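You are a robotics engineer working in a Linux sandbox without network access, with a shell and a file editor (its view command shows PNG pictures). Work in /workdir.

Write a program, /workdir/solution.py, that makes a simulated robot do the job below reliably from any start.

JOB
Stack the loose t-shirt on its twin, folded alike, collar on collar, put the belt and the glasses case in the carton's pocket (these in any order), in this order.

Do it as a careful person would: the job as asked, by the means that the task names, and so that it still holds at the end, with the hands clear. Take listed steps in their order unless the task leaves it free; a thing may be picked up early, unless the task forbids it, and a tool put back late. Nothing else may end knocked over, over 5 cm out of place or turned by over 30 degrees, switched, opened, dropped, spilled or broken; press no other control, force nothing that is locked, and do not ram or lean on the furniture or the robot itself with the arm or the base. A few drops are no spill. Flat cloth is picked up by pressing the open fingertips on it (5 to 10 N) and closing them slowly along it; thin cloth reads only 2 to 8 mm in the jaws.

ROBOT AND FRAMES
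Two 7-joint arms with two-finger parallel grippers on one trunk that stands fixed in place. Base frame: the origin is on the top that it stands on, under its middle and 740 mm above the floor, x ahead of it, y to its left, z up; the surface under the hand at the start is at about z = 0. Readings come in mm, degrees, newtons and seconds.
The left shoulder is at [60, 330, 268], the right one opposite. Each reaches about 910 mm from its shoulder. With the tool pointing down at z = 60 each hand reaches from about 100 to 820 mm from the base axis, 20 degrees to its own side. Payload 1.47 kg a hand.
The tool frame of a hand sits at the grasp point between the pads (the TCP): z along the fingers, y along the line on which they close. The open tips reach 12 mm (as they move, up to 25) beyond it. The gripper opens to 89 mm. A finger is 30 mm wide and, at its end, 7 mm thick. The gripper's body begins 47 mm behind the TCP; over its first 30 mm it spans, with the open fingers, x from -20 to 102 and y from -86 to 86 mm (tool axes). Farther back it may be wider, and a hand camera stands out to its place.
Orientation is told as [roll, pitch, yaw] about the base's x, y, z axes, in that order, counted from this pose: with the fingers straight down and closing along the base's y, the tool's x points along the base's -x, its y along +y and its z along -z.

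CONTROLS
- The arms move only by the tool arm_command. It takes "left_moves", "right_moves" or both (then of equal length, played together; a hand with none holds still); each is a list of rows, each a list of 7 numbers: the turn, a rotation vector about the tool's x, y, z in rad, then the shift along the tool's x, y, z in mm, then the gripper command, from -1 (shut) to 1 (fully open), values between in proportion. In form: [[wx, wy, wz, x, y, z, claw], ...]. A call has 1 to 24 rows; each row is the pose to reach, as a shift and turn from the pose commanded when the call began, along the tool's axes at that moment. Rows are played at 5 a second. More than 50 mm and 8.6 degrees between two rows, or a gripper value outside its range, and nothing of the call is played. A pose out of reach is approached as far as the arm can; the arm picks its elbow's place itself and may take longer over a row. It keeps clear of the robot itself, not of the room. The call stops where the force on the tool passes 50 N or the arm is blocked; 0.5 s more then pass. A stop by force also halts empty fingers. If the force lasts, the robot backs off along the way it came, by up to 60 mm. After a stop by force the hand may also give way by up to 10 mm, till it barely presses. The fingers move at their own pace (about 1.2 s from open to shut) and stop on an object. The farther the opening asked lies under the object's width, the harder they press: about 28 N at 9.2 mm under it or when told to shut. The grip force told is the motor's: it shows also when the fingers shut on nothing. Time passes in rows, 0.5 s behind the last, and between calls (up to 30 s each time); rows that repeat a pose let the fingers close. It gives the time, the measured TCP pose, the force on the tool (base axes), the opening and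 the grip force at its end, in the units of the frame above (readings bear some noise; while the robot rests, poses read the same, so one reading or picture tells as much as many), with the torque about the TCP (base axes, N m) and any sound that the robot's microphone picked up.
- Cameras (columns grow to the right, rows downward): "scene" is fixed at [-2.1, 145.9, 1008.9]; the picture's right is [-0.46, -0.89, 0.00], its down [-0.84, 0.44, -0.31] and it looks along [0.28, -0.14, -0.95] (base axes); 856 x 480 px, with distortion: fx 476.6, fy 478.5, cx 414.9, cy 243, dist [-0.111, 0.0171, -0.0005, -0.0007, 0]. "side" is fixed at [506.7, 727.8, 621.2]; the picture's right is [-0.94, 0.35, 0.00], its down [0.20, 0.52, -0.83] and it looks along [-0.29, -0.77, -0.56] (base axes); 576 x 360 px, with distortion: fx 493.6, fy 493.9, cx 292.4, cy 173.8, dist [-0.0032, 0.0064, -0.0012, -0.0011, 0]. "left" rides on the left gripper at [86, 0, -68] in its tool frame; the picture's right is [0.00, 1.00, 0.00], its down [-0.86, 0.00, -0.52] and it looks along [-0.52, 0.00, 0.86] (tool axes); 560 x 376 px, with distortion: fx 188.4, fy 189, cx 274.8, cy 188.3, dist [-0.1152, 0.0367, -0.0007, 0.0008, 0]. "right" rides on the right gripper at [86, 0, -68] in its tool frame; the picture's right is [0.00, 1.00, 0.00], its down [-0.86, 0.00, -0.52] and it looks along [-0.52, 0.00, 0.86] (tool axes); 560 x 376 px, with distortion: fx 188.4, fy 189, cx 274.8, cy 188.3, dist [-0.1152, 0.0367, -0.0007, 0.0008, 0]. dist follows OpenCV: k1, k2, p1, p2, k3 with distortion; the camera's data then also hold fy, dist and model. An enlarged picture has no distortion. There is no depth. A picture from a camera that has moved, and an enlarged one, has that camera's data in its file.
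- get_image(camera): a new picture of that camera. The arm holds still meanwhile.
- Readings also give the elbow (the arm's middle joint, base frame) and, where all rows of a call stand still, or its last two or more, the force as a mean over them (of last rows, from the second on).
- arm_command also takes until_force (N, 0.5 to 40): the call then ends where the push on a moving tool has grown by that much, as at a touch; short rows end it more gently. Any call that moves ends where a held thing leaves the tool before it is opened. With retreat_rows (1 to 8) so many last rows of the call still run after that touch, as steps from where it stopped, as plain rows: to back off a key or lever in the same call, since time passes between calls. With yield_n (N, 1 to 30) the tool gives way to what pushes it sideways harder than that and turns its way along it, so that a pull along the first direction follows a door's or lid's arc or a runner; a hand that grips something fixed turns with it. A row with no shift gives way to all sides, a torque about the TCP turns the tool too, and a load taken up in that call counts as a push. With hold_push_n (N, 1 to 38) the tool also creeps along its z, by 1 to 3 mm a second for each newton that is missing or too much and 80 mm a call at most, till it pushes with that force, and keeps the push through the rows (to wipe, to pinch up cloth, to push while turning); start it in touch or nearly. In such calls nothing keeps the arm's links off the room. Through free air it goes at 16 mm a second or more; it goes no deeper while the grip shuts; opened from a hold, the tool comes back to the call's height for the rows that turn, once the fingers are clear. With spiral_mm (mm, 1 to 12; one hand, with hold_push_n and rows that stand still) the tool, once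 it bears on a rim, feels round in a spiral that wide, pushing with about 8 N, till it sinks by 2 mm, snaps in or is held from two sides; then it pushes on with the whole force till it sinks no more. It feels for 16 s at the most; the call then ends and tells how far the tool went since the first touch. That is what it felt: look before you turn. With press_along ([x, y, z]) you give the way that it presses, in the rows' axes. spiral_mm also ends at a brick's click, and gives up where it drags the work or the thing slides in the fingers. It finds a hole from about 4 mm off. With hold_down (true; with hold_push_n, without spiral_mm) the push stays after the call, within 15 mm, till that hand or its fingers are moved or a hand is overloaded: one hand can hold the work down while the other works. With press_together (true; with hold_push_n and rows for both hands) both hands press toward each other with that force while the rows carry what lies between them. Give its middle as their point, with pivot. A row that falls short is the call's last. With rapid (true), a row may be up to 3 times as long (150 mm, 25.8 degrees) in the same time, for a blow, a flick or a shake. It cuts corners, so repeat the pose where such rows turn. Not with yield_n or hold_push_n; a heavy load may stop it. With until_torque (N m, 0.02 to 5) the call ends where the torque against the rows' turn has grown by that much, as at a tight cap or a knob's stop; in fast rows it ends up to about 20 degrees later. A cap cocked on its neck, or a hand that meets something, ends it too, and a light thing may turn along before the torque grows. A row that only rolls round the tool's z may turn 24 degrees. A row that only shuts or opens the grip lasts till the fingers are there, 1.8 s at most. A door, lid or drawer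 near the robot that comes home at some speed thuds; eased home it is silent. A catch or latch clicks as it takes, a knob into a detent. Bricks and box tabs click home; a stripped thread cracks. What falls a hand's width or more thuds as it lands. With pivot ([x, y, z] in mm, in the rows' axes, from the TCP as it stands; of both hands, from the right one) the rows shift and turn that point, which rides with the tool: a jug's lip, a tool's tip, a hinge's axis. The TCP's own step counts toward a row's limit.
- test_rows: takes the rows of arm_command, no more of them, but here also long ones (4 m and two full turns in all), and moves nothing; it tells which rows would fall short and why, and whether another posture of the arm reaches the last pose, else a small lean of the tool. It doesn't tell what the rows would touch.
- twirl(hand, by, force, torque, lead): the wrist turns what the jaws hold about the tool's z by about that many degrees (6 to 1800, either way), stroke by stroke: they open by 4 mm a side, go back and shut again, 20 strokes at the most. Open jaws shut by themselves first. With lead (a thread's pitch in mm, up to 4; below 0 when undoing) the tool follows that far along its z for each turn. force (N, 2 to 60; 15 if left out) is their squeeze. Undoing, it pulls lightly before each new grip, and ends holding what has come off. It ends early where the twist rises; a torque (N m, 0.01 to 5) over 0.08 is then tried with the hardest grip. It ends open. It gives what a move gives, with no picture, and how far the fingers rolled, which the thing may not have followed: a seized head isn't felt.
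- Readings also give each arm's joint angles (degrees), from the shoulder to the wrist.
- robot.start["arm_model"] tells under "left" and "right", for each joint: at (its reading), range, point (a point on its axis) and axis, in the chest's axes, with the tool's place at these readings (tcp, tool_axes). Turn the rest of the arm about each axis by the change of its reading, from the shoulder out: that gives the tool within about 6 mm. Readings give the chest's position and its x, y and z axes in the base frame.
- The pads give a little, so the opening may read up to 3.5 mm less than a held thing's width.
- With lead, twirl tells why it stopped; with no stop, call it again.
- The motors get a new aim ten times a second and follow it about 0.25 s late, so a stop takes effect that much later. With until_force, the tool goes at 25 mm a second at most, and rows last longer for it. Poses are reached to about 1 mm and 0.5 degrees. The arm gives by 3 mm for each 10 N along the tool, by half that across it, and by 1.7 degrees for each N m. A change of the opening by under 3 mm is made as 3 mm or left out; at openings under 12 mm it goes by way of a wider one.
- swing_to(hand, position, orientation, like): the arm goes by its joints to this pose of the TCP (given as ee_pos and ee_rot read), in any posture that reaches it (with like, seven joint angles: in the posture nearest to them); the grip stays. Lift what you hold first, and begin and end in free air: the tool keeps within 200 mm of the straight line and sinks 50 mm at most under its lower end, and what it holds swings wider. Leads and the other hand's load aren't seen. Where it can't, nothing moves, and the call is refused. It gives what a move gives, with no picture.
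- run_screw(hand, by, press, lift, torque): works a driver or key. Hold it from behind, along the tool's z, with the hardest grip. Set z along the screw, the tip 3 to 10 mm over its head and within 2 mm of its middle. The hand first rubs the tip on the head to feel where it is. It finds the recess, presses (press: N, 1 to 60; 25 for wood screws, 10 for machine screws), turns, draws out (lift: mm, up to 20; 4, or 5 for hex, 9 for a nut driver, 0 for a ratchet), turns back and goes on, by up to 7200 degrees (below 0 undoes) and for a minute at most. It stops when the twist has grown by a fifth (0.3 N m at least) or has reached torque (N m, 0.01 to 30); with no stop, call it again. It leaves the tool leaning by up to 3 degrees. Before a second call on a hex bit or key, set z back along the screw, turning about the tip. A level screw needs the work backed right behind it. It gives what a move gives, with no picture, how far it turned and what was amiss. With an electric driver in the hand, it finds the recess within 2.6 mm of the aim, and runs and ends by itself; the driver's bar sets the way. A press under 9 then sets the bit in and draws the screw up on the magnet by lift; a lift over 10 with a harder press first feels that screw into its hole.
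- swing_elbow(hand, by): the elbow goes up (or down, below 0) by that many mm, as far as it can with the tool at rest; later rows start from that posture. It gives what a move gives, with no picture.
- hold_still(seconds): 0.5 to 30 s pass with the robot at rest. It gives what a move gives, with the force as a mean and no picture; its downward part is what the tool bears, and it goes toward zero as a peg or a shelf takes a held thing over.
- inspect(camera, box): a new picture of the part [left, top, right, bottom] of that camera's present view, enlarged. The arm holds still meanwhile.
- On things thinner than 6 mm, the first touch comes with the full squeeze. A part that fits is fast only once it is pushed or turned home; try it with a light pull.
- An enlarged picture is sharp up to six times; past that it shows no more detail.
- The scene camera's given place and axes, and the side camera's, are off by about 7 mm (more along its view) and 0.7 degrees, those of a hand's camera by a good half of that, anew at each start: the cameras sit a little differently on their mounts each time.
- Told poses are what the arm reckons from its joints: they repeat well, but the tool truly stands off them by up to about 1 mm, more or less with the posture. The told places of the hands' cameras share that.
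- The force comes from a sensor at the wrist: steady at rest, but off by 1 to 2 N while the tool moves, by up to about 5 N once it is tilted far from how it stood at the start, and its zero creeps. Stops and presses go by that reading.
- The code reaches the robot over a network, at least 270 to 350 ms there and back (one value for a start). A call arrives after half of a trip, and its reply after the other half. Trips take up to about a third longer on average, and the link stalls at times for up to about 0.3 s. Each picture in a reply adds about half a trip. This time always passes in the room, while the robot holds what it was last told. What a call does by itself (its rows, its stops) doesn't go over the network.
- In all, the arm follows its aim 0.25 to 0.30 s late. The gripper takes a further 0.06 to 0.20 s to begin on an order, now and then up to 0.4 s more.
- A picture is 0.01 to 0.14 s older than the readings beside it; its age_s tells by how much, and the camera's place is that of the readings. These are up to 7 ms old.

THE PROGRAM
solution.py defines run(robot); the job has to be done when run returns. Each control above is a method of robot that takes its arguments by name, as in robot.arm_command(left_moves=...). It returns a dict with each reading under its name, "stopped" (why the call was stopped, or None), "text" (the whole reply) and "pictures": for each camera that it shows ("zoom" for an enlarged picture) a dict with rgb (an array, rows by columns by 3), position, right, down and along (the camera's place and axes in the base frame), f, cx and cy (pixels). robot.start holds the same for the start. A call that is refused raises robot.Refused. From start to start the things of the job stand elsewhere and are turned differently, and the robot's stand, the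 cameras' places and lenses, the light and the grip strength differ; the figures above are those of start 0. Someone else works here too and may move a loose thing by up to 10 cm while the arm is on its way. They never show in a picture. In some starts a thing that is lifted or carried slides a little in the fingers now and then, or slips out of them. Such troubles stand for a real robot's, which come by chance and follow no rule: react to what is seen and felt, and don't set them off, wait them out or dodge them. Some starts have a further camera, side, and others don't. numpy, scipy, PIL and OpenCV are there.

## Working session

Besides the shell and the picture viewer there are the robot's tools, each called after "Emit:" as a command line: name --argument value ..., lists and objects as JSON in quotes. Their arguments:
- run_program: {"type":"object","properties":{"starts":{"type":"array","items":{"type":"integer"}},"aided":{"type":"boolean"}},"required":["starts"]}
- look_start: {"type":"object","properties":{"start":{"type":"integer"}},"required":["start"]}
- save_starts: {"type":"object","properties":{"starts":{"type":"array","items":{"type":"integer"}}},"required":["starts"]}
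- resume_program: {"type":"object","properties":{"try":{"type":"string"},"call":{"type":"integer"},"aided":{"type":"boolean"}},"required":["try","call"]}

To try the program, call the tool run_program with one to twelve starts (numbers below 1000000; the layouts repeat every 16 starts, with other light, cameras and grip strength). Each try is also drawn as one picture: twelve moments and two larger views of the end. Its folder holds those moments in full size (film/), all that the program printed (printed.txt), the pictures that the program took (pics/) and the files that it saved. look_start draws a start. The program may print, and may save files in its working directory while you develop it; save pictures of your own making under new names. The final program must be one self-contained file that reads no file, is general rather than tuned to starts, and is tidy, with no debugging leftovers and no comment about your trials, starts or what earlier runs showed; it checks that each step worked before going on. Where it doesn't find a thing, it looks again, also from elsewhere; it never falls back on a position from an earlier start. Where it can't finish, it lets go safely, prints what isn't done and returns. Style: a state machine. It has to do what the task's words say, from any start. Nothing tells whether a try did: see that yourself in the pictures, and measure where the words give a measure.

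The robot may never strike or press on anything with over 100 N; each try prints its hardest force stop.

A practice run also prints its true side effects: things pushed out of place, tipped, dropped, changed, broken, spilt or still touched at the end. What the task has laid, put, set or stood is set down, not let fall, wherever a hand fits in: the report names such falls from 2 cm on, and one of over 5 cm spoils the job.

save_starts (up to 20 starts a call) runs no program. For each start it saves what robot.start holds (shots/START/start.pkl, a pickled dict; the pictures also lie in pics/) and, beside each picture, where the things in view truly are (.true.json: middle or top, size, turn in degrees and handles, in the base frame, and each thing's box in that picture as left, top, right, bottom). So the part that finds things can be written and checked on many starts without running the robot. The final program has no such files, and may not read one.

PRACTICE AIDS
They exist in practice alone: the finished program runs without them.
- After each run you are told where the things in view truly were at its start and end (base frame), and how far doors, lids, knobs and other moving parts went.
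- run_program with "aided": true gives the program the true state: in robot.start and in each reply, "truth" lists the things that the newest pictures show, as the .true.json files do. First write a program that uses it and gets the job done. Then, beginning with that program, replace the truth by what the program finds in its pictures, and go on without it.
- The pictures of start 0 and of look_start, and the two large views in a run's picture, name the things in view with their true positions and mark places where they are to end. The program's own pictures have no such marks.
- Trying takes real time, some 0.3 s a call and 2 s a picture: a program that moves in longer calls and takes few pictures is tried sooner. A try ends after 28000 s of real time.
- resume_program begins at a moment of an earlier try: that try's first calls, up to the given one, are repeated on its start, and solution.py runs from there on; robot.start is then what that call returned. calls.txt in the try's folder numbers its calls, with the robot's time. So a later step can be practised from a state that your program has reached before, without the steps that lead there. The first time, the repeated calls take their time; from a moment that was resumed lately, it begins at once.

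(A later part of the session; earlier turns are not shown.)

```bash
cd /workdir && cat dev/job.py
```

```text
CARTON = np.array([281.0, 324.0])
RIM = 45.0
POCKET_INSET = 43.0
HALF_BODY = 159.0
POSTS = [(np.array([0.0, 0.0]), 45), (np.array([60.0, 330.0]), 55)]
PARK = {"left": (380, 440, 300), "right": (380, -470, 300)}
LOOKOUTS = [(500, 330), (450, -100), (450, 620), (330, 100)]
TUNE = dict(margin=8, op=34, back=20, sleeve=92, near=85, far=89, tension=0, run=42, hlen=104, hmargin=15, hop=40,
            cop=54, cmargin=8, cpush=12, pat=8, second="two", lift=40, hlean=12, bed=610, zlean=0.2, direct=0, more=10, touch=95, slean=15)


class Case:
    """Too wide for the fingers to follow into the pocket: held high near one end, it lands on the other end."""
    name, find = "glasses case", staticmethod(find_case)
    length, width, height = 125, 50, 36
    grip, off_middle, dip, release = 16.5, 35, 12, 38
    slot, pocket_yaw = 58, 180

    @staticmethod
    def holds(seen):
        return [(seen.angle + turn, end * tilt) for turn in (0, 180) for end in (1, -1) for tilt in (12, 20, 28)]


class Belt:
    """Held across its middle, with the fingers in line with the pocket."""
    name, find = "belt", staticmethod(find_belt)
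    length, width, height = 55, 55, 25
    grip, off_middle, dip, release = 5, 0, 0, 8
    slot, pocket_yaw = -70, 90

    @staticmethod
    def holds(seen):
        return [(yaw, tilt) for yaw in range(0, 360, 30) for tilt in (0, 9, 18)]


class Eye:
    """The left hand's camera."""

    def __init__(self, arms):
        self.arms = arms
        self.lens = arms.robot.start["pictures"]["left"]
        self.white = table_colour(self.lens["rgb"])
        self.bias = np.zeros(3)

    @staticmethod
    def pose(spot, yaw=180, lean=15, height=480):
        lean = lean * heading(yaw + 180)
        turn = rotation(yaw, lean)
        return dict(tip=at(spot, height) - turn @ CAMERA_AT + TIP * turn[:, 2], yaw=yaw, lean=lean)

    def go(self, spot, **pose):
        self.arms.rise(HANDS, 150)
        paths = {"left": [dict(self.pose(spot, **pose), opening=88)]}
        if norm(self.arms.tip("right") - PARK["right"]) > 20:
            paths["right"] = [dict(tip=PARK["right"], yaw=180, lean=(0, 0))]
        self.arms.move(paths)

    def plan(self, camera, middle, half, z):
        shift = at(Frame((0, 0), self.arms.state["left"][3]).point(*self.bias[:2]), self.bias[2])
        return Plan(dict(camera, position=camera["position"] - shift), self.white, middle, half, z)

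    def wide(self):
        return self.arms.robot.get_image(camera="left")["pictures"]["left"]

    def close(self, middle, half, z):
        place, turn = self.arms.measured("left")
        right, down, along = CAMERA_AXES @ turn.T
        camera = dict(self.lens, position=place + turn @ CAMERA_AT, right=right, down=down, along=along)
        pixels = project(camera, [at(middle + np.multiply(half, (a, b)), z) for a in (-1, 0, 1) for b in (-1, 0, 1)])
        size = self.lens["rgb"].shape[1::-1]
        box = [int(v) for v in np.clip([pixels.min(0), pixels.max(0)], 0, size).ravel()]
        return self.plan(self.arms.robot.inspect(camera="left", box=box)["pictures"]["zoom"], middle, half, z)


class Shirt(Frame):
    """The loose shirt as it lies, seen from the middle of its far edge."""

    def __init__(self, plan, outline, angle):
        ahead = outline @ heading(angle)
        end = Box(outline[ahead > ahead.max() - 200], angle)
        ahead = outline @ end.ahead
        end = Box(outline[ahead > ahead.max() - 200], angle)
        super().__init__(end.point(end.size[0] / 2 - 2, 0), end.angle)
        self.outline, self.width = outline, end.size[1]
        self.length = -self.local(outline)[:, 0].min() - 2
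        self.area = area(outline)
        self.print_up = (plan.sail & plan.within(outline)).sum() > 150

    def edge(self, back, side):
        """How far the cloth reaches to that side, so far behind the far edge."""
        local = self.local(self.outline)
        return (side * local[np.abs(local[:, 0] + back) < 12, 1]).max()

    def lies(self, length, width):
        return length[0] < self.length < length[1] and width[0] < self.width < width[1]

    def hem_corners(self):
        angle = 0
        for _ in range(3):
            left, right = (self.outline[np.argmax(self.outline @ heading(angle + turn))] for turn in (45, -45))
            angle = bearing(left - right) - 90
        return left, right

    def shows_hem(self):
        left, right = self.hem_corners()
        local = Frame((left + right) / 2, bearing(left - right) - 90).local(self.outline)
        edge = local[(local[:, 0] > -60) & (np.abs(local[:, 1]) < 110), 0]
        return 265 < norm(left - right) < 350 and len(edge) > 150 and np.abs(edge).max() < 30 and self.area > 60000


class Job:
    """The state machine: each state does a step, checks it and returns the next state."""

    def __init__(self, robot):
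        self.robot = robot
        self.arms = Arms(robot)
        self.eye = Eye(self.arms)
        self.stacked, self.stowed = False, {}
        self.carton = self.twin = self.home = self.hem = self.shirt = self.plan = None
        self.shirt_at, self.shirt_angle, self.stage = None, 0, "heap"

    # Finding things

    def search(self, find, z, spots=LOOKOUTS, **pose):
        for spot in spots:
            self.eye.go(spot, **pose)
            found = find(self.eye.plan(self.eye.wide(), (370, 150), (350, 700), z))
            if found is not None:
                return found
        raise Trouble("found nothing from any lookout")

    def see_carton(self, **pose):
        """Looks at the carton closely, and for it if it is not where it was."""
        for _ in range(2):
            self.eye.go(self.carton.origin, **pose)
            self.plan = self.eye.close(self.carton.origin, (215, 235), RIM)
            carton = find_carton(self.plan)
            if carton is not None:
                self.carton = carton
                return carton
            self.carton = self.search(find_carton, RIM)
        raise Trouble("the carton is not seen whole")

    def loose_cloth(self, plan):
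        for outline in plan.outlines(plan.shirt, 8000):
            if self.carton.gap(outline).max() > 0:
                return outline

    def survey(self):
        self.arms.swing("right", PARK["right"], 180)
        self.arms.swing("left", **self.eye.pose(LOOKOUTS[0]))
        self.eye.white = table_colour(self.eye.wide()["rgb"])
        self.carton = self.search(find_carton, RIM)
        return self.calibrate

    def calibrate(self):
        """Two looks with the hand turned half round show the camera's error, and cancel it."""
        self.eye.bias[:] = 0
        first, second = self.see_carton(yaw=270), self.see_carton(yaw=90)
        error = Frame((0, 0), 90).local(second.origin - first.origin) / 2
        scale = (first.size + second.size).sum() / (2 * CARTON.sum())
        if norm(error) > 25:
            raise Trouble("the carton moved between two looks")
        self.eye.bias[:] = [*error, (scale - 1) * (480 - RIM)]
        self.home = self.see_carton().origin
        twins = [o for o in self.plan.outlines(self.plan.shirt, 25000) if self.carton.gap(o).max() < 0]
        if not twins:
            raise Trouble("no folded shirt in the carton")
        twin = Box(self.home + (twins[0] - self.home) * (480 - 20) / (480 - RIM))
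        self.twin = self.carton.local(twin.origin), twin.size
        self.sail = self.carton.local(self.plan.xy[self.plan.sail & self.plan.within(twins[0])].mean(0))
        return self.find_room

    def find_room(self):
        """Finds the shirt and the free lane between the carton and whatever stands to its right."""
        heap = self.search(self.loose_cloth, 15, [(450, self.carton.origin[1] - 400), *LOOKOUTS])
        self.shirt_at = heap.mean(0)
        high = self.carton.outline[:, 1].min()
        self.eye.go((480, high - 270), lean=25)
        picture = self.eye.wide()
        self.arms.wall = find_wall(self.eye.plan(picture, (730, high - 270), (120, 250), 0))
        plan = self.eye.plan(picture, (420, high - 340), (230, 320), 25)
        others = plan.outlines(plan.coloured & (Box(heap).gap(plan.xy) > 20), 1000, join=5, trim=7)
        low = max([high - 600] + [o[:, 1].max() for o in others if o[:, 1].max() < heap[:, 1].min()])
        self.lane = np.clip(0, low + min(265, (high - low) / 2), high - min(265, (high - low) / 2))
        self.side = 1 if self.lane < -50 else -1
        self.line = min(high - 125, -55) if self.side > 0 else max(low + 150, min(15, high - 270))
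        LOG("room", self.arms.wall, low, high, self.lane, self.side, self.line, "bias", self.eye.bias, self.twin[0], self.twin[1])
        return self.read_shirt

    def read_shirt(self):
        """Looks how the shirt lies, and picks the step that comes next."""
        for _ in range(2):
            self.eye.go((min(self.shirt_at[0], 480), self.shirt_at[1]))
            self.plan = self.eye.close(self.shirt_at, (290, 320), 4)
            outline = self.loose_cloth(self.plan)
            if outline is not None and self.plan.whole(outline):
                break
            outline = self.search(self.loose_cloth, 4)
            self.shirt_at = outline.mean(0)
        self.shirt = shirt = Shirt(self.plan, outline, self.shirt_angle)
        self.shirt_at = Box(outline).origin
        LOG("shirt", self.stage, shirt.origin, shirt.angle, "L", shirt.length, "W", shirt.width, "A", shirt.area, shirt.print_up, shirt.shows_hem(),
            [[int(shirt.edge(b, s)) for s in (1, -1)] for b in (20, shirt.length / 2, shirt.length - 50)])
        for h in HANDS:
            self.arms.straighten(h)
        if not shirt.print_up and shirt.lies((400, 465), (292, 345)):
            return self.fold_first_side
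        if not shirt.print_up and shirt.lies((400, 465), (228, 292)):
            return self.fold_second_side
        if not shirt.print_up and shirt.lies((400, 465), (145, 228)):
            return self.fetch_carton if TUNE["direct"] else self.fold_in_half
        if self.hem is not None and shirt.print_up and shirt.lies((175, 260), (145, 228)):
            return self.fetch_carton
        return self.flatten if shirt.shows_hem() else self.spread

    # Laying the shirt out

    def tip_of(self, angle):
        """A place just inside the corner of the cloth that reaches farthest that way."""
        corner = self.shirt.outline[np.argmax(self.shirt.outline @ heading(angle))]
        cloth = self.plan.xy[self.plan.within(self.shirt.outline)]
        return cloth[np.linalg.norm(cloth - corner, axis=1) < 30].mean(0)

    def spread(self):
        """Lifts the heap by the two ends farthest apart, its cuffs, and draws it out toward the robot."""
        arms = self.arms
        angle = max(range(20, 161, 2), key=lambda a: np.ptp(self.shirt.outline @ heading(a)))
        left, right = self.tip_of(angle - 19), self.tip_of(angle + 199)
        LOG("cuffs", angle, left, right)
        grip = {"left": arms.grip_pose("left", left, 45), "right": arms.grip_pose("right", right, 0)}
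        arms.move({"left": [dict(tip=(380, left[1] + 180, 230), yaw=grip["left"][0], lean=(0, 0))],
                   "right": [dict(tip=at(right - 50, 200), yaw=grip["right"][0], lean=(0, 0))]})
        self.stage, self.shirt_angle = "heap", 0
        arms.pinch({"right": (right, *grip["right"], None)}, 36)
        arms.carry({"right": [dict(tip=at(right - (20, 90), 25), lean=(0, 0))]})
        arms.pinch({"left": (left, *grip["left"], None)}, 36)

        def pair(x, half, z):
            return {h: dict(tip=(x, self.lane + SIDE[h] * half, z), yaw=90 * SIDE[h], lean=(0, 0)) for h in HANDS}

        lifted = {"left": at(left, 100), "right": at(right - (40, 100), 100)}
        arms.carry({h: [dict(tip=lifted[h]), pair(520, 190, 270)[h], pair(560, 208, 340)[h]] for h in HANDS})
        half = 208
        while half < 250 and arms.force("right")[1] - arms.force("left")[1] < 1.2:
            half += 8
            arms.carry({h: [pair(560, half, 340)[h]] for h in HANDS})
        way = [(635, 320), (635, 265), (505, 145), (395, 55), (305, 13)]
        arms.carry({h: [pair(x, half - 3, z)[h] for x, z in way] for h in HANDS})
        arms.let_go(HANDS, 30, 150)
        self.shirt_at = np.array([420, self.lane])
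        return self.read_shirt

    def flatten(self):
        """Hangs the shirt from its hem corners and lays it face down, collar first."""
        arms = self.arms
        left, right = self.shirt.hem_corners()
        hem = Frame((left + right) / 2, bearing(left - right) - 90)
        half = norm(left - right) / 2 - 19
        place = {h: hem.point(-12, SIDE[h] * half) for h in HANDS}
        grip = {h: arms.grip_pose(h, place[h], hem.angle) for h in HANDS}
        arms.move({h: [dict(tip=at(place[h] - (40, 0), 170), yaw=grip[h][0], lean=(0, 0))] for h in HANDS})
        self.stage = "heap"
        arms.pinch({h: (place[h], *grip[h], None) for h in HANDS}, 30)
        angle = np.clip(-self.lane / 10, -20, 20)
        bed = Frame((605, self.lane + 4.4 * angle), angle)

        def over(h, ahead, z):
            return dict(tip=at(bed.point(ahead, SIDE[h] * half), z), yaw=grip[h][0] + angle - hem.angle)

        arms.carry({h: [dict(tip=at(place[h] - (60, 0), 130), lean=(0, 0)), over(h, -230, 380), over(h, -280, 465)]
                    for h in HANDS})
        arms.carry({h: [over(h, -470, 455)] * 9 for h in HANDS})
        way = [(-380, 390), (-200, 205), (-95, 95), (-35, 26), (-18, 8)]
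        arms.carry({h: [over(h, ahead, z) for ahead, z in way] for h in HANDS})
        arms.let_go(HANDS)
        self.shirt_at, self.shirt_angle = bed.point(-200, 0), angle
        return self.read_shirt

    # Folding

    def arch(self, ends, pose, skip=0, step=25):
        """Carries both hands over arches. ends: hand -> (from, to, height, last height)."""
        paths = {}
        for h, (start, end, height, z) in ends.items():
            parts = np.linspace(0, 1, 9)[1 + skip:]
            places = [start + (end - start) * (1 - np.cos(np.pi * p)) / 2 for p in parts]
            paths[h] = [dict(tip=at(xy, height * np.sin(np.pi * p) + 5 + (z - 5) * p), **pose(h, p, xy))
                        for p, xy in zip(parts, places)]
        self.arms.carry(paths, step)

    def fold_side(self, body, side, holds, bed=None):
        """Folds one side over; with bed, draws the shirt there first. holds: hand -> (distance from the hem, crease)."""
        arms, shirt = self.arms, self.shirt
        op = TUNE["op"]
        middle = side * shirt.local(body.origin)[1]
        place = {h: body.point(-back, side * min(shirt.edge(back, side) - middle - 2 + TUNE["margin"] - op / 2, 200))
                 for h, (back, _) in holds.items()}
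        grip = {h: arms.grip_pose(h, place[h], body.angle + 90) for h in holds}
        arms.move({h: [dict(tip=at(place[h] - (20, 0), 170), yaw=grip[h][0], lean=(0, 0))] for h in holds})
        self.stage = "flat"
        arms.pinch({h: (place[h], *grip[h], -side * body.left) for h in holds}, op)
        held = {h: body.local(arms.tip(h)) for h in holds}
< truncated lines 306-368 >
...rs over to the hem."""
        arms, shirt = self.arms, self.shirt
        hem, collar = self.end_of(shirt, True), self.end_of(shirt, False)
        self.stage, self.hem = "strip", hem
        self.pinch_end(collar, TUNE["hmargin"], TUNE["hop"], 8, 5, 0.9)
        way = heading(bearing(hem.origin - collar.origin))
        shift = way * (shirt.length - TUNE["hlen"])
        self.arch({h: (arms.tip(h)[:2], arms.tip(h)[:2] + shift, 140, 22) for h in HANDS},
                  lambda h, p, xy: dict(yaw=self.abreast(h, xy, shirt.angle), lean=-way * TUNE["hlean"] * p), step=35)
        self.stage, self.shirt_at = "packet", hem.point(-110, 0)
        arms.slide_off(HANDS, way, 28, 35, 2)
        self.part_hands(-way * 80)
        return self.read_shirt

    # Stacking

    def pocket(self):
        return Frame(self.carton.point(0, POCKET_INSET - CARTON[1] / 2), self.carton.angle)

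    def twin_frame(self):
        return Frame(self.carton.point(*self.twin[0]), self.carton.angle)

    def slide_carton(self, goal):
        """Slides the carton by the outer wall of its pocket."""
        arms = self.arms
        wall, shift = self.carton.point(0, 2 - CARTON[1] / 2), goal - self.carton.origin
        arms.move({"left": [dict(tip=at(wall, 150), yaw=self.carton.angle + 180, lean=(0, 0), opening=30)]})
        if arms.feel_down("left", 20) > 26:
            raise Trouble("the fingers did not get round the carton's wall")
        arms.go("left", opening=0)
        arms.go("left", at(wall + shift, 20), step=20)
        self.carton.origin = goal
        arms.let_go(["left"], 24, 130)
        self.see_carton()

    def fetch_carton(self):
        """Draws the carton nearer if the right hand could not reach the pile."""
        self.see_carton()
        room = self.carton.outline[:, 1].min() - self.shirt.outline[:, 1].max() - 18
        excess = min(self.twin_frame().origin[1] - 270, room)
        if excess > 35:
            self.slide_carton(self.carton.origin - (0, excess))
            return self.read_shirt
        return self.lay_strip if TUNE["direct"] else self.stack

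    def lay_strip(self):
        """Hangs the strip from its shoulders, lays its lower half on the twin and folds the upper half over."""
        arms, twin, shirt = self.arms, self.twin_frame(), self.shirt
        collar = self.end_of(shirt, False)
        self.stage = "strip"
        self.pinch_end(collar, TUNE["hmargin"], TUNE["hop"], 8, 5, 0.9)
        held = {h: arms.tip(h)[:2] for h in HANDS}
        arms.carry({h: [dict(tip=at(held[h] + shirt.ahead * ahead, z), lean=(0, 0), yaw=self.abreast(h, held[h] + shirt.ahead * ahead, shirt.angle))
                        for ahead, z in ((20, 70), (130, 220), (230, 390), (240, 460))] for h in HANDS}, 35)

        def over(h, ahead, z, lean=0):
            return dict(tip=at(twin.point(ahead, 63 * SIDE[h]), z), yaw=twin.angle - 90 * SIDE[h],
                        lean=-lean * twin.ahead)

        touch = TUNE["touch"]
        arms.carry({h: [over(h, touch, 455)] * 10 for h in HANDS}, 25)
        if TUNE.get("snap"):
            self.robot.tag = "hang"; self.robot.inspect(camera="scene", box=[100, 0, 600, 300])
        last = self.twin[1][0] / 2 - 2 - TUNE["hmargin"] - TUNE["hop"]
        way = [(touch, 412, 0), (touch - 50, 365, 0), (-90, 228, 0), (-100, 195, 0), (-45, 165, 0), (last - 42, 125, 5),
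               (last - 10, 80, 10), (last, 44, TUNE["slean"])]
        arms.carry({h: [over(h, *point) for point in way] for h in HANDS}, 25)
        self.stage = "stacked"
        arms.slide_off(HANDS, twin.ahead, 28, 35, 2)
        self.part_hands(-twin.ahead * 60)
        return self.check_stack

    def stack(self):
        """Takes all layers at the shoulders, and lays the packet on its twin, fold first."""
        arms, twin = self.arms, self.twin_frame()
        end = self.end_of(self.shirt, True)
        beyond = max(self.hem.local(end.origin)[0] + 4, 0)
        LOG("beyond hem", self.hem.local(end.origin))
        end = Frame(end.point(-min(beyond, 12), 0), end.angle)
        self.pinch_end(end, TUNE["cmargin"], TUNE["cop"], TUNE["cpush"], 10, 5)
        held = {h: arms.tip(h)[:2] for h in HANDS}
        arms.carry({h: [dict(tip=at(held[h] - end.ahead * back, z), lean=(0, 0))
                        for back, z in ((25, 80), (80, 170), (100, 270))] for h in HANDS}, 35)

        def over(h, ahead, z, lean=0):
            return dict(tip=at(twin.point(ahead, 63 * SIDE[h]), z), yaw=twin.angle - 90 * SIDE[h],
                        lean=-lean * twin.ahead)

        arms.carry({h: [over(h, -130, 270)] * 7 for h in HANDS}, 35)
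        last = self.twin[1][0] / 2 - 5 + TUNE["more"] - TUNE["cmargin"] - TUNE["cop"] - min(beyond, 12)
        way = [(-130, 231, 0), (-75, 181, 0), (last - 40, 76, 15), (last, 42, 25)]
        arms.carry({h: [over(h, *point) for point in way] for h in HANDS}, 30)
        self.stage = "stacked"
        arms.slide_off(HANDS, twin.ahead, 40, 40, 3)
        self.part_hands(-twin.ahead * 60)
        return self.check_stack

    def check_stack(self):
        self.see_carton()
        plan, twin = self.plan, self.twin_frame()
        outline = plan.outlines(plan.shirt, 20000)[0]
        local = twin.local(outline)
        over = np.array([local.max(0), -local.min(0)]) - self.twin[1] / 2
        sail = plan.xy[plan.sail & plan.within(outline)]
        LOG("stack over", over, "sail", self.carton.local(sail.mean(0)) - self.sail if len(sail) else None, len(sail), area(outline) / np.prod(np.ptp(local, axis=0)))
        if self.stage == "stacked":
            return self.pat
        if AFTER(self):
            return None
        self.stacked = True
        return self.return_carton

    def pat(self):
        """Pats the pile flat, from the collar to the fold."""
        arms, twin = self.arms, self.twin_frame()
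        self.stage = "patted"
        arms.go("left", at(twin.point(55, 0), 110), yaw=twin.angle + 180, lean=(0, 0))
        for ahead in (55, 20, -15, -50, -82):
            arms.go("left", at(twin.point(ahead, 0), 80))
            arms.go("left", at(twin.point(ahead, 0), 45))
            arms.feel_down("left", 10, TUNE["pat"])
            arms.rise(["left"], 80)
        return self.check_stack

    def return_carton(self):
        if norm(self.carton.origin - self.home) > 15:
            self.slide_carton(self.home)
            return self.return_carton
        return self.find_thing

    # Filling the pocket

    def find_thing(self):
        self.arms.inner = 118
        self.kind = next(kind for kind in (Case, Belt) if kind not in self.stowed)
        y = self.carton.origin[1]
        spots = [(350, y - 60), (330, y - 260), (330, y + 120), (480, y - 100), (450, y - 450)]
        self.thing = self.search(self.kind.find, 0.6 * self.kind.height, spots, lean=0)
        return self.approach

    def holding(self, middle, yaw, height, dip=0):
        """The hand's pose that puts the thing there, so high above the table."""
        end = np.sign(self.tilt)
        return dict(tip=at(middle - end * self.kind.off_middle * heading(yaw), self.kind.grip + height), yaw=yaw,
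                    lean=(self.tilt - end * dip) * heading(yaw))

    def awkwardness(self, hold):
        """How badly a hold suits: for its lean, its turn and what stands round the thing."""
        yaw, tilt = hold
        hand = Frame(self.thing.origin - np.sign(tilt) * self.kind.off_middle * heading(yaw), yaw)
        body = np.array([hand.point(a - 1.5 * tilt, b) for a in (-20, 20) for b in (-86, 0, 86)]
                        + [hand.point(-102 - 1.5 * tilt, b) for b in (-22, 22)])
        fingers = np.array([hand.point(a, b) for a in (-15, 15) for b in (-52, 52)])
        room = min(*(np.linalg.norm(body - post, axis=1).min() - radius for post, radius in POSTS),
                   self.carton.gap(fingers).min() + 10, 25)
        lean = self.arms.lean("left", at(hand.origin, 10), yaw, tilt * hand.ahead)
        turn = abs(wrap(yaw - self.arms.azimuth("left", hand.origin) - 180))
        return abs(tilt) / 2 + turn / 15 - room + 20 * norm(lean - tilt * hand.ahead)

    def slot(self):
        """The middle of the longer free stretch of the pocket."""
        for other, place in self.stowed.items():
            end = -1 if place > 0 else 1
            return (place + end * other.length / 2 + end * (CARTON[0] / 2 - 5)) / 2
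        return self.kind.slot

    def way_to_pocket(self, yaw):
        """Round the arm's base and along the pocket, as low as the rim and the pile allow."""
        arms, pocket = self.arms, self.pocket()
        base, slot = arms.shoulder["left"][:2], pocket.point(self.slot(), 0)
        gate = pocket.point(-CARTON[0] / 2 - 30, 0)
        yaws = arms.unwound("left", self.thing.origin, yaw), arms.unwound("left", slot, pocket.angle + self.kind.pocket_yaw)
        ends = [(norm(p - base), bearing(p - base), turn) for p, turn in zip((self.thing.origin, gate), yaws)]
        way = [(base + radius * heading(azimuth), turn) for radius, azimuth, turn in np.linspace(*ends, 6)]
        pile = Box([self.twin_frame().point(*(self.twin[1] / 2 * (a, b))) for a in (-1, 1) for b in (-1, 1)])
        near_pile = any(pile.gap(p) < self.kind.length / 2 + 20 for p, _ in way[:-1])
        return [self.holding(p, turn, 90 if near_pile else 60) for p, turn in way] + [self.holding(slot, yaws[1], 60)]

    def approach(self):
        """Finds a hold that the arm can keep all the way, and goes over the thing."""
        arms, xy = self.arms, self.thing.origin
        arms.swing("left", (340, 320, 280), 180)
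        outward = heading(arms.azimuth("left", xy))
        for yaw, self.tilt in sorted(self.kind.holds(self.thing), key=self.awkwardness)[:8]:
            hover = [self.holding(arms.shoulder["left"][:2] + 260 * outward, yaw, 170),
                     dict(self.holding(xy, yaw, 100), opening=88)]
            LOG("try", yaw, self.tilt, self.awkwardness((yaw, self.tilt)))
            if arms.can({"left": hover + [self.holding(xy - 10 * outward, yaw, 0)] * 4 + self.way_to_pocket(yaw)}):
                arms.move({"left": hover})
                return self.grasp
        raise Trouble("the %s is out of reach" % self.kind.name)

    def grasp(self):
        arms, kind = self.arms, self.kind
        seen = kind.find(self.eye.close(self.thing.origin, (130, 130), 0.85 * kind.height))
        if seen is None or norm(seen.origin - self.thing.origin) > 20:
            return self.find_thing
        LOG("hover", seen.origin, seen.angle, seen.size, seen.origin - self.thing.origin)
        self.thing, yaw = seen, arms.state["left"][3]
        if kind is Case:
            yaw += wrap(seen.angle - yaw, 180)
        arms.move({"left": [dict(self.holding(seen.origin, yaw, 40), opening=kind.width + 24)]})
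        if arms.feel_down("left", kind.grip) > kind.grip + 5:
            raise Trouble("the fingers met something on the way down")
        arms.go("left", opening=0)
        self.check_grip()
        return self.stow

    def check_grip(self):
        if not 0.6 * self.kind.width < self.arms.opening("left") < self.kind.width + 9:
            raise Trouble("the %s is not in the fingers" % self.kind.name)

    def stow(self):
        arms, kind = self.arms, self.kind
        way = self.way_to_pocket(arms.state["left"][3])
        for leg in way[:1], way[1:-1], way[-1:]:
            arms.move({"left": leg}, 25)
            self.check_grip()
        arms.move({"left": [self.holding(self.pocket().point(self.slot(), 0), way[-1]["yaw"], 60, kind.dip)]})
        z = arms.feel_down("left", kind.release - 2, 4)
        LOG("set down at", z - kind.release)
        if kind.release + 5 < z < kind.release + 25:
            z = arms.feel_down("left", kind.release, 10)
            LOG("then at", z - kind.release)
        if z > kind.release + 18:
            arms.move({"left": way[::-1]}, 25)
            raise Trouble("the %s does not go into the pocket" % kind.name)
        arms.let_go(["left"], arms.opening("left") + 7, 150)
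        return self.check_pocket

    def check_pocket(self):
        self.see_carton()
        self.stowed = {}
        for kind in (Case, Belt):
            seen = kind.find(self.plan)
            if seen is not None:
                along, across = self.pocket().local(seen.origin)
                LOG(kind.name, along, across, seen.size, seen.angle)
                if abs(along) < (CARTON[0] - kind.length) / 2 + 5 and abs(across) < 22:
                    self.stowed[kind] = along
        return self.finish if len(self.stowed) == 2 else self.find_thing

    def finish(self):
        self.clear_hands()

    # Trouble

    def put_cloth_down(self):
        """Lays what the hands still hold of the shirt in the free lane, or where they are if that is low."""
        arms = self.arms
        holding = [h for h in HANDS if arms.holds_cloth(h)]
        for h in HANDS:
            if h not in holding and holding:
                self.park(h)
        if holding and min(arms.tip(h)[2] for h in holding) > 100:
            middle = np.mean([arms.tip(h) for h in holding], axis=0)
            way = [at(middle, max(middle[2], 330)), (330, self.lane, 330), (380, self.lane, 200), (560, self.lane, 30)]
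            arms.move({h: [dict(tip=arms.tip(h) - middle + p, lean=(0, 0)) for p in way] for h in holding})

    def park(self, h):
        arms = self.arms
        if arms.state[h][6] < 1:
            if arms.opening(h) > 0.9:
                with suppress(Trouble, self.robot.Refused):
                    arms.feel_down(h, 8)
            arms.let_go([h], min(arms.opening(h) + 8, 88) if arms.opening(h) > 20 else 40, 60)
        arms.rise([h], 170)
        if norm(arms.tip(h) - PARK[h]) > 20:
            arms.swing(h, PARK[h], 180)

    def clear_hands(self):
        """Sets down whatever is held, lets go and takes both hands out of the way."""
        steps = [(self.arms.rejoin, h) for h in HANDS]
        if self.shirt is not None and not self.stacked:
            steps.append((self.put_cloth_down,))
        for step, *arguments in steps + [(self.park, h) for h in HANDS * 2]:
            with suppress(Trouble, self.robot.Refused):
                step(*arguments)

    def recover(self):
        self.clear_hands()
        if self.twin is None:
            return self.survey
        if self.stacked:
            return self.check_pocket
        return self.check_stack if self.stage in ("stacked", "patted") else self.read_shirt

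    def run(self):
        state, troubles = self.survey, 0
        for _ in range(60):
            LOG("==", state.__name__)
            try:
                state = state()
            except (Trouble, self.robot.Refused) as trouble:
                print("%s: %s" % (state.__name__, trouble))
                LOG("TROUBLE", trouble)
                troubles += 1
                state = self.recover() if troubles < 4 else None
            if state is None:
                break
```

```bash
cd /workdir && sed -n 300,372p dev/job.py; cat dev/core.py
```

```text
                 for h, (back, _) in holds.items()}
        grip = {h: arms.grip_pose(h, place[h], body.angle + 90) for h in holds}
        arms.move({h: [dict(tip=at(place[h] - (20, 0), 170), yaw=grip[h][0], lean=(0, 0))] for h in holds})
        self.stage = "flat"
        arms.pinch({h: (place[h], *grip[h], -side * body.left) for h in holds}, op)
        held = {h: body.local(arms.tip(h)) for h in holds}
        if bed:
            drawn = {h: bed.point(*held[h]) - side * bed.left * 22 for h in holds}
            arms.carry({h: [dict(tip=at(arms.tip(h), 23), lean=(0, 0)),
                            dict(tip=at((arms.tip(h)[:2] + drawn[h]) / 2, 58)),
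                            dict(tip=at(drawn[h], 58), yaw=grip[h][0] + bed.angle - body.angle)] for h in holds}, 20)
            body = Frame(bed.point(0, -side * 14), bed.angle)
        lean = {h: grip[h][1] * (bed is None) for h in holds}
        ends = {h: (body.point(*held[h]), body.point(held[h][0], side * (2 * crease + 20) - held[h][1]),
                    max(0.8 * (abs(held[h][1]) - crease), 0 if bed else TUNE["lift"]), 10 + TUNE["zlean"] * norm(lean[h]))
                for h, (_, crease) in holds.items()}
        self.arch(ends, lambda h, p, xy: dict(lean=lean[h]), skip=3 if bed else 0)
        self.shirt_at, self.shirt_angle = body.point(-215, 0), body.angle
        arms.slide_off(holds, -side * body.left, 26, TUNE["run"], 0)

    def fold_first_side(self):
        near, far = HANDS[::-1] if self.side > 0 else HANDS
        bed = Frame((min(TUNE["bed"], self.arms.wall - 75), self.line), 0)
        self.fold_side(self.shirt, self.side, {near: (self.shirt.length - TUNE["sleeve"], TUNE["near"]), far: (TUNE["back"], TUNE["far"])}, bed)
        return self.read_shirt

    def fold_second_side(self):
        shirt, side = self.shirt, -self.side
        near, far = HANDS[::-1] if self.side > 0 else HANDS
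        middle = shirt.edge(120, side) - HALF_BODY
        folded = [shirt.edge(back, -side) + middle for back in (shirt.length - 92, shirt.length / 2, 20)]
        LOG("first fold at", np.array(folded), "centre", shirt.point(0, side * middle))
        more = np.clip(TUNE["near"] + 2 - folded[1], -10, 10) / 2
        body = Frame(shirt.point(0, side * middle), shirt.angle)
        sleeve, hem = (shirt.length - TUNE["sleeve"], TUNE["near"] + more), (TUNE["back"], TUNE["far"] + TUNE.get("wider", 6) + more)
        steps = dict(two=[{near: sleeve, far: hem}], hem=[{near: hem}, {near: sleeve}], sleeve=[{near: sleeve}, {near: hem}])[TUNE["second"]]
        if len(steps) > 1:
            self.arms.go(far, PARK[far], yaw=180, lean=(0, 0))
        for holds in steps:
            self.fold_side(body, side, holds)
        return self.read_shirt

    def abreast(self, h, xy, angle):
        """The yaw that turns the hand's camera away from the other hand."""
        azimuth = self.arms.azimuth(h, xy)
        return azimuth + SIDE[h] * min((SIDE[h] * (angle - azimuth) - 180) % 360 + 90, 338)

    def pinch_end(self, end, margin, opening, push, top, least):
        """Pinches with both hands, side by side, just behind the edge on which the frame end stands."""
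        angle = wrap(end.angle, 180)
        place = {h: Frame(end.point(-margin - opening / 2, 0), angle).point(0, 63 * SIDE[h]) for h in HANDS}
        yaw = {h: self.abreast(h, place[h], angle) for h in HANDS}
        over = {h: dict(tip=at(place[h] + (0, 60 * SIDE[h]), 150), yaw=yaw[h], lean=(0, 0)) for h in HANDS}
        if end.origin[0] < 400:
            for h in HANDS:
                self.arms.swing(h, **over[h])
        self.arms.move({h: [dict(over[h], opening=opening)] for h in HANDS})
        self.arms.pinch({h: (place[h], yaw[h], np.zeros(2), -end.ahead) for h in HANDS}, opening, push, top, least)

    def part_hands(self, back):
        self.arms.move({h: [dict(tip=self.arms.tip(h) + at(back + (0, 60 * SIDE[h]), 100), lean=(0, 0))] for h in HANDS})

    def end_of(self, shirt, far):
        back = 35 if far else shirt.length - 60
        middle = (shirt.edge(back, 1) - shirt.edge(back, -1)) / 2
        return Frame(shirt.point(0 if far else -shirt.length, middle), shirt.angle + (0 if far else 180))

    def fold_in_half(self):
        """Carries the shoulders over to the hem."""
        arms, shirt = self.arms, self.shirt
        hem, collar = self.end_of(shirt, True), self.end_of(shirt, False)
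        self.stage, self.hem = "strip", hem
        self.pinch_end(collar, TUNE["hmargin"], TUNE["hop"], 8, 5, 0.9)
from contextlib import suppress

import cv2
import numpy as np
from scipy.spatial.transform import Rotation

HANDS = ("left", "right")
SIDE = {"left": 1, "right": -1}
DOWN = np.diag([-1.0, 1.0, -1.0])
TIP = 25.0
GRIPPER = np.array([[102, 22, -72], [102, -22, -72], [102, 22, -115], [102, -22, -115],
                    [20, 70, -75], [20, -70, -75], [-20, 70, -75], [-20, -70, -75]])
WRIST_BEHIND, WRIST_RADIUS = 290, 58
CAMERA_AT = np.array([86.0, 0.0, -68.0])
CAMERA_AXES = np.array([[0, 1, 0], [-0.857, 0, -0.515], [-0.515, 0, 0.857]])


class Trouble(Exception):
    """A step did not go as planned."""


def heading(deg):
    return np.array([np.cos(np.radians(deg)), np.sin(np.radians(deg))])


def bearing(v):
    return float(np.degrees(np.arctan2(v[1], v[0])))


def wrap(deg, period=360):
    return (deg + period / 2) % period - period / 2


def norm(v):
    return float(np.linalg.norm(v))


def at(xy, z):
    return np.array([xy[0], xy[1], z], float)


def rotation(yaw, lean):
    tilt = Rotation.from_rotvec([lean[1], -lean[0], 0], degrees=True)
    return (tilt * Rotation.from_euler("z", yaw, degrees=True)).as_matrix() @ DOWN


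def turn_between(a, b):
    return float(np.degrees(np.arccos(np.clip((np.trace(a.T @ b) - 1) / 2, -1, 1))))


def bulk(turn):
    """How far the gripper and the wrist stand out beyond the fingertips, along the base's x."""
    return max((GRIPPER @ turn[0]).max(), WRIST_RADIUS - WRIST_BEHIND * turn[0, 2])


class Arms:
    """Moves the hands. A hand's state is [x, y, z of the shut fingertips, yaw, lean x, lean y, opening]."""

    def __init__(self, robot):
        self.robot = robot
        self.reply = robot.start
        self.shoulder = {h: np.array([60.0, 330.0 * SIDE[h], 268.0]) for h in HANDS}
        self.aim, self.state = {}, {}
        self.inner, self.wall = 165.0, np.inf
        for h in HANDS:
            opening = self.opening(h)
            self.state[h] = np.array([0, 0, 0, 0, 0, 0, opening if opening > 15 else 0.0])
            self.resync(h)

    def opening(self, h):
        return self.reply[h + "_opening"]

    def force(self, h):
        return np.array(self.reply[h + "_contact_force"], float)

    def measured(self, h):
        turn = Rotation.from_euler("xyz", self.reply[h + "_ee_rot"], degrees=True)
        return np.array(self.reply[h + "_ee_pos"], float), turn.as_matrix() @ DOWN

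    def tip(self, h):
        return self.state[h][:3].copy()

    def azimuth(self, h, xy):
        return bearing(np.asarray(xy)[:2] - self.shoulder[h][:2])

    def unwound(self, h, xy, yaw):
        """The yaw counted so that the wrist gets there without passing its end stop."""
        back = self.azimuth(h, xy) + 180 * SIDE[h]
        return back + wrap(yaw - back)

    def lean(self, h, tip, yaw, wish=(0, 0)):
        """The lean nearest to the wished one that keeps the wrist in reach and the hand off the wall."""
        wish, outward = np.asarray(wish, float), heading(self.azimuth(h, tip))
        aside = wish - (wish @ outward) * outward
        length = 272 * np.cos(np.radians(norm(aside)))
        t = np.radians(np.arange(-40, 60.1, 0.25))
        flat = norm(tip[:2] - self.shoulder[h][:2]) - length * np.sin(t) - 76 * np.cos(t)
        span = np.hypot(np.hypot(flat, 272 * np.sin(np.radians(norm(aside)))),
                        tip[2] + length * np.cos(t) - 76 * np.sin(t) - self.shoulder[h][2])
        miss = np.maximum(span - 628, 0) + np.maximum(self.inner - flat, 0)
        lean = aside + np.degrees(t[np.argmin(miss + np.abs(t - np.radians(wish @ outward)))]) * outward
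        while lean[0] < 45 and tip[0] + bulk(rotation(yaw, lean)) > self.wall - 8:
            lean[0] += 0.5
        return lean

    def pose(self, h, state):
        turn = rotation(state[3], self.lean(h, state[:3], state[3], state[4:6]))
        return state[:3] - TIP * turn[:, 2], turn

    def resync(self, h):
        place, turn = self.aim[h] = self.measured(h)
        tip, z = place + TIP * turn[:, 2], turn[:, 2]
        lean = np.degrees(np.arccos(np.clip(-z[2], -1, 1))) * heading(bearing(z))
        upright = rotation(0, lean).T @ turn
        self.state[h][:6] = [*tip, self.unwound(h, tip, -bearing(upright[:, 0])), *lean]

    def rejoin(self, h):
        """A stop may leave the hand leaning as its state cannot tell; this turns it back about its tips."""
        *row, claw = self.moves({h: [self.state[h]]})[h + "_moves"][0]
        count = int(max(norm(row[:3]) / 0.05, norm(row[3:]) / 10))
        if count:
            rows = [[v * (i + 1) / count for v in row] + [claw] for i in range(count)]
            self.reply = self.robot.arm_command(**{h + "_moves": rows})
            self.resync(h)

    def grip_pose(self, h, xy, closing):
        """Yaw and lean for a pinch: near the wished line of closing, with both fingertips equally low."""
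        outward = self.azimuth(h, xy) + 180
        options = [(abs(off) + 2 * abs(tilt) + 0.02 * abs(wrap(yaw - outward)), yaw, tilt)
                   for off in range(-90, 90, 6) for yaw in (closing + 90 + off, closing - 90 + off)
                   for tilt in range(-56, 17, 4) if abs(wrap(yaw - outward)) < 150]
        for _, yaw, tilt in sorted(options):
            wish = tilt * heading(yaw)
            if all(norm(self.lean(h, at(xy + shift * heading(yaw + 90), 0), yaw, wish) - wish) < 0.4
                   for shift in (-12, 12)):
                return yaw, wish
        raise Trouble("a place is out of the %s hand's reach" % h)

    def goal(self, h, last, tip=None, yaw=None, lean=None, opening=None):
        state = last.copy()
        if tip is not None:
            state[:3] = tip
        if yaw is not None:
            state[3] = self.unwound(h, state[:2], yaw)
        if lean is not None:
            state[4:6] = lean
        if opening is not None:
            state[6] = opening
        return state

    def plan(self, paths, step):
        """Rows of states for each hand, through the way points (dicts for goal)."""
        now = {h: self.state[h] for h in paths}
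        rows = {h: [] for h in paths}
        for points in zip(*paths.values()):
            then = {h: self.goal(h, now[h], **p) for h, p in zip(paths, points)}
            count = max(1, *(int(np.ceil(max(norm((then[h] - now[h])[:3]) / step,
                                             norm((then[h] - now[h])[3:6]) / 8))) for h in paths))
            while True:
                leg = {h: np.linspace(now[h], then[h], count + 1) for h in paths}
                if all(self.smooth(h, leg[h]) for h in paths):
                    break
                count += 1
            for h in paths:
                rows[h] += list(leg[h][1:])
            now = then
        return rows

    def smooth(self, h, states):
        poses = [self.pose(h, s) for s in states]
        return all(norm(b[0] - a[0]) < 48 and turn_between(a[1], b[1]) < 8.2 for a, b in zip(poses, poses[1:]))

    def moves(self, rows):
        moves = {}
        for h, states in rows.items():
            origin, axes = self.aim[h]
            moves[h + "_moves"] = []
            for state in states:
                place, turn = self.pose(h, state)
                row = [*Rotation.from_matrix(axes.T @ turn).as_rotvec(), *(axes.T @ (place - origin)),
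                       np.clip(state[6] / 44.4 - 1, -1, 1)]
                moves[h + "_moves"].append([float(v) for v in row])
        return moves

    def play(self, rows, **options):
        self.reply = self.robot.arm_command(**self.moves(rows), **options)
        for h, states in rows.items():
            self.state[h] = states[-1].copy()
            self.aim[h] = self.pose(h, states[-1])

    def arrived(self, h):
        place, turn = self.measured(h)
        return norm(place - self.aim[h][0]) < 9 and turn_between(turn, self.aim[h][1]) < 4

    def move(self, paths, step=45):
        rows = self.plan(paths, step)
        count = len(next(iter(rows.values())))
        for part in np.array_split(np.arange(count), -(-count // 24)):
            self.play({h: [rows[h][i] for i in part] for h in rows})
            if self.reply["stopped"] or not all(self.arrived(h) for h in rows):
                for h in rows:
                    self.resync(h)
                raise Trouble("a move ended early (%s)" % (self.reply["stopped"] or "out of reach"))

    def go(self, h, tip=None, step=45, **rest):
        self.move({h: [dict(tip=tip, **rest)]}, step)

    def can(self, paths):
        rows = self.plan(paths, 45)
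        picks = np.unique(np.linspace(0, len(next(iter(rows.values()))) - 1, 24).round().astype(int))
        reply = self.robot.test_rows(**self.moves({h: [rows[h][i] for i in picks] for h in rows}))
        return "fall short" not in reply["text"]

    def feel_down(self, h, z, force=5):
        """Lowers the hand to z or to a touch, and tells the height that it came to."""
        step = max(8, (self.tip(h)[2] - z) / 16)
        self.play(self.plan({h: [dict(tip=at(self.tip(h), z))]}, step), until_force=force)
        self.resync(h)
        return self.tip(h)[2]

    def swing(self, h, tip, yaw, lean=(0, 0)):
        """Goes there by the joints, into the plain posture with the elbow up."""
        state = self.goal(h, self.state[h], tip, yaw, lean)
        place, turn = self.pose(h, state)
        azimuth = SIDE[h] * self.azimuth(h, tip)
        like = [-azimuth, 0, 0, 100, 0, 80, SIDE[h] * float(state[3]) - azimuth - 180]
        angles = Rotation.from_matrix(turn @ DOWN).as_euler("xyz", degrees=True)
        self.reply = self.robot.swing_to(hand=h, position=place.tolist(), orientation=angles.tolist(), like=like)
        self.state[h], self.aim[h] = state, (place, turn)
        if self.reply["stopped"] or not self.arrived(h):
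            self.resync(h)
            raise Trouble("a swing ended early")

    def rise(self, hands, z):
        for _ in range(3):
            hands = [h for h in hands if self.tip(h)[2] < z - 5]
            if not hands:
                return
            with suppress(Trouble):
                self.move({h: [dict(tip=at(self.tip(h), z))] for h in hands})
        raise Trouble("a hand cannot rise")

    def straighten(self, h):
        """Brings an arm whose elbow has wandered back to the plain posture."""
        angles = self.reply[h + "_joint angles"]
        if abs(angles[2]) > 50 or abs(angles[4]) > 70:
            self.swing(h, self.tip(h), self.state[h][3], self.state[h][4:6])

    def holds_cloth(self, h, least=0.9):
        return self.state[h][6] < 1 and self.opening(h) > least

    def pinch(self, grips, opening, push=7, top=3, least=0.9):
        """Pinches up cloth. grips: hand -> (place, yaw, lean, side of the finger that stays put or None)."""
        for wider in (0, 8, 16):
            self.pinch_once(grips, opening + wider, push + wider / 8, top)
            grips = {h: grip for h, grip in grips.items() if not self.holds_cloth(h, least if wider < 16 else 0.9)}
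            if not grips:
                return
            self.let_go(grips, opening, 30)
        raise Trouble("the fingers caught no cloth")

    def pinch_once(self, grips, opening, push, top):
        start = {h: at(xy + 9 * np.sin(np.radians(lean)), top + 6 + 9 * np.sin(np.radians(norm(lean))))
                 for h, (xy, yaw, lean, still) in grips.items()}
        self.move({h: [dict(tip=at(start[h], np.clip(self.tip(h)[2], 40, 115)), yaw=grips[h][1], lean=grips[h][2],
                            opening=opening), dict(tip=start[h])] for h in grips})
        rows = {}
        for h, (xy, yaw, lean, still) in grips.items():
            across = heading(yaw + 90)
            shift = 0 * across if still is None else across * np.sign(across @ still) * opening / 2
            parts = [0, 0, 0, 0, 0, 0.17, 0.33, 0.5, 0.67, 0.83, 1, 1, 1]
            rows[h] = [self.goal(h, self.state[h], start[h] + at(shift * p + across * 0.3 * (i % 2), 0),
                                 opening=opening * (1 - p)) for i, p in enumerate(parts)]
        self.play(rows, hold_push_n=push)
        if self.reply["stopped"]:
            for h in grips:
                self.resync(h)
            self.let_go(grips, opening, 30)
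            return
        for h in grips:
            place, turn = self.aim[h]
            sunk = (self.measured(h)[0] - place - 0.8 * self.force(h)) @ turn[:, 2]
            self.aim[h] = (place + sunk * turn[:, 2], turn)
            self.state[h][:3] += sunk * turn[:, 2]

    def carry(self, paths, step=45):
        self.move(paths, step)
        if not all(self.holds_cloth(h) for h in paths):
            raise Trouble("the cloth slipped out")

    def let_go(self, hands, opening=26, rise=70):
        self.move({h: [dict(opening=opening)] * 2 for h in hands})
        self.move({h: [dict(tip=self.tip(h) + [0, 0, up]) for up in (20, rise)] for h in hands})

    def slide_off(self, hands, way, opening, run, up):
        """Opens the hands and draws them off the way that the cloth is to lie."""
        self.move({h: [dict(opening=opening), dict(tip=self.tip(h) + at(way * run, up)),
                       dict(tip=self.tip(h) + at(way * (run + 14), 80))] for h in hands}, 20)


def project(camera, points):
    p = np.atleast_2d(points) - camera["position"]
    depth = np.maximum(p @ camera["along"], 1e-3)
    x, y = p @ camera["right"] / depth, p @ camera["down"] / depth
    if "dist" in camera:
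        k1, k2, p1, p2, k3 = camera["dist"]
        r = np.minimum(x * x + y * y, 3.0)
        x, y = x * k + 2 * p1 * x * y + p2 * (r + 2 * x * x), y * k + p1 * (r + 2 * y * y) + 2 * p2 * x * y
    return np.stack([camera["f"] * x + camera["cx"], camera.get("fy", camera["f"]) * y + camera["cy"]], -1)
```

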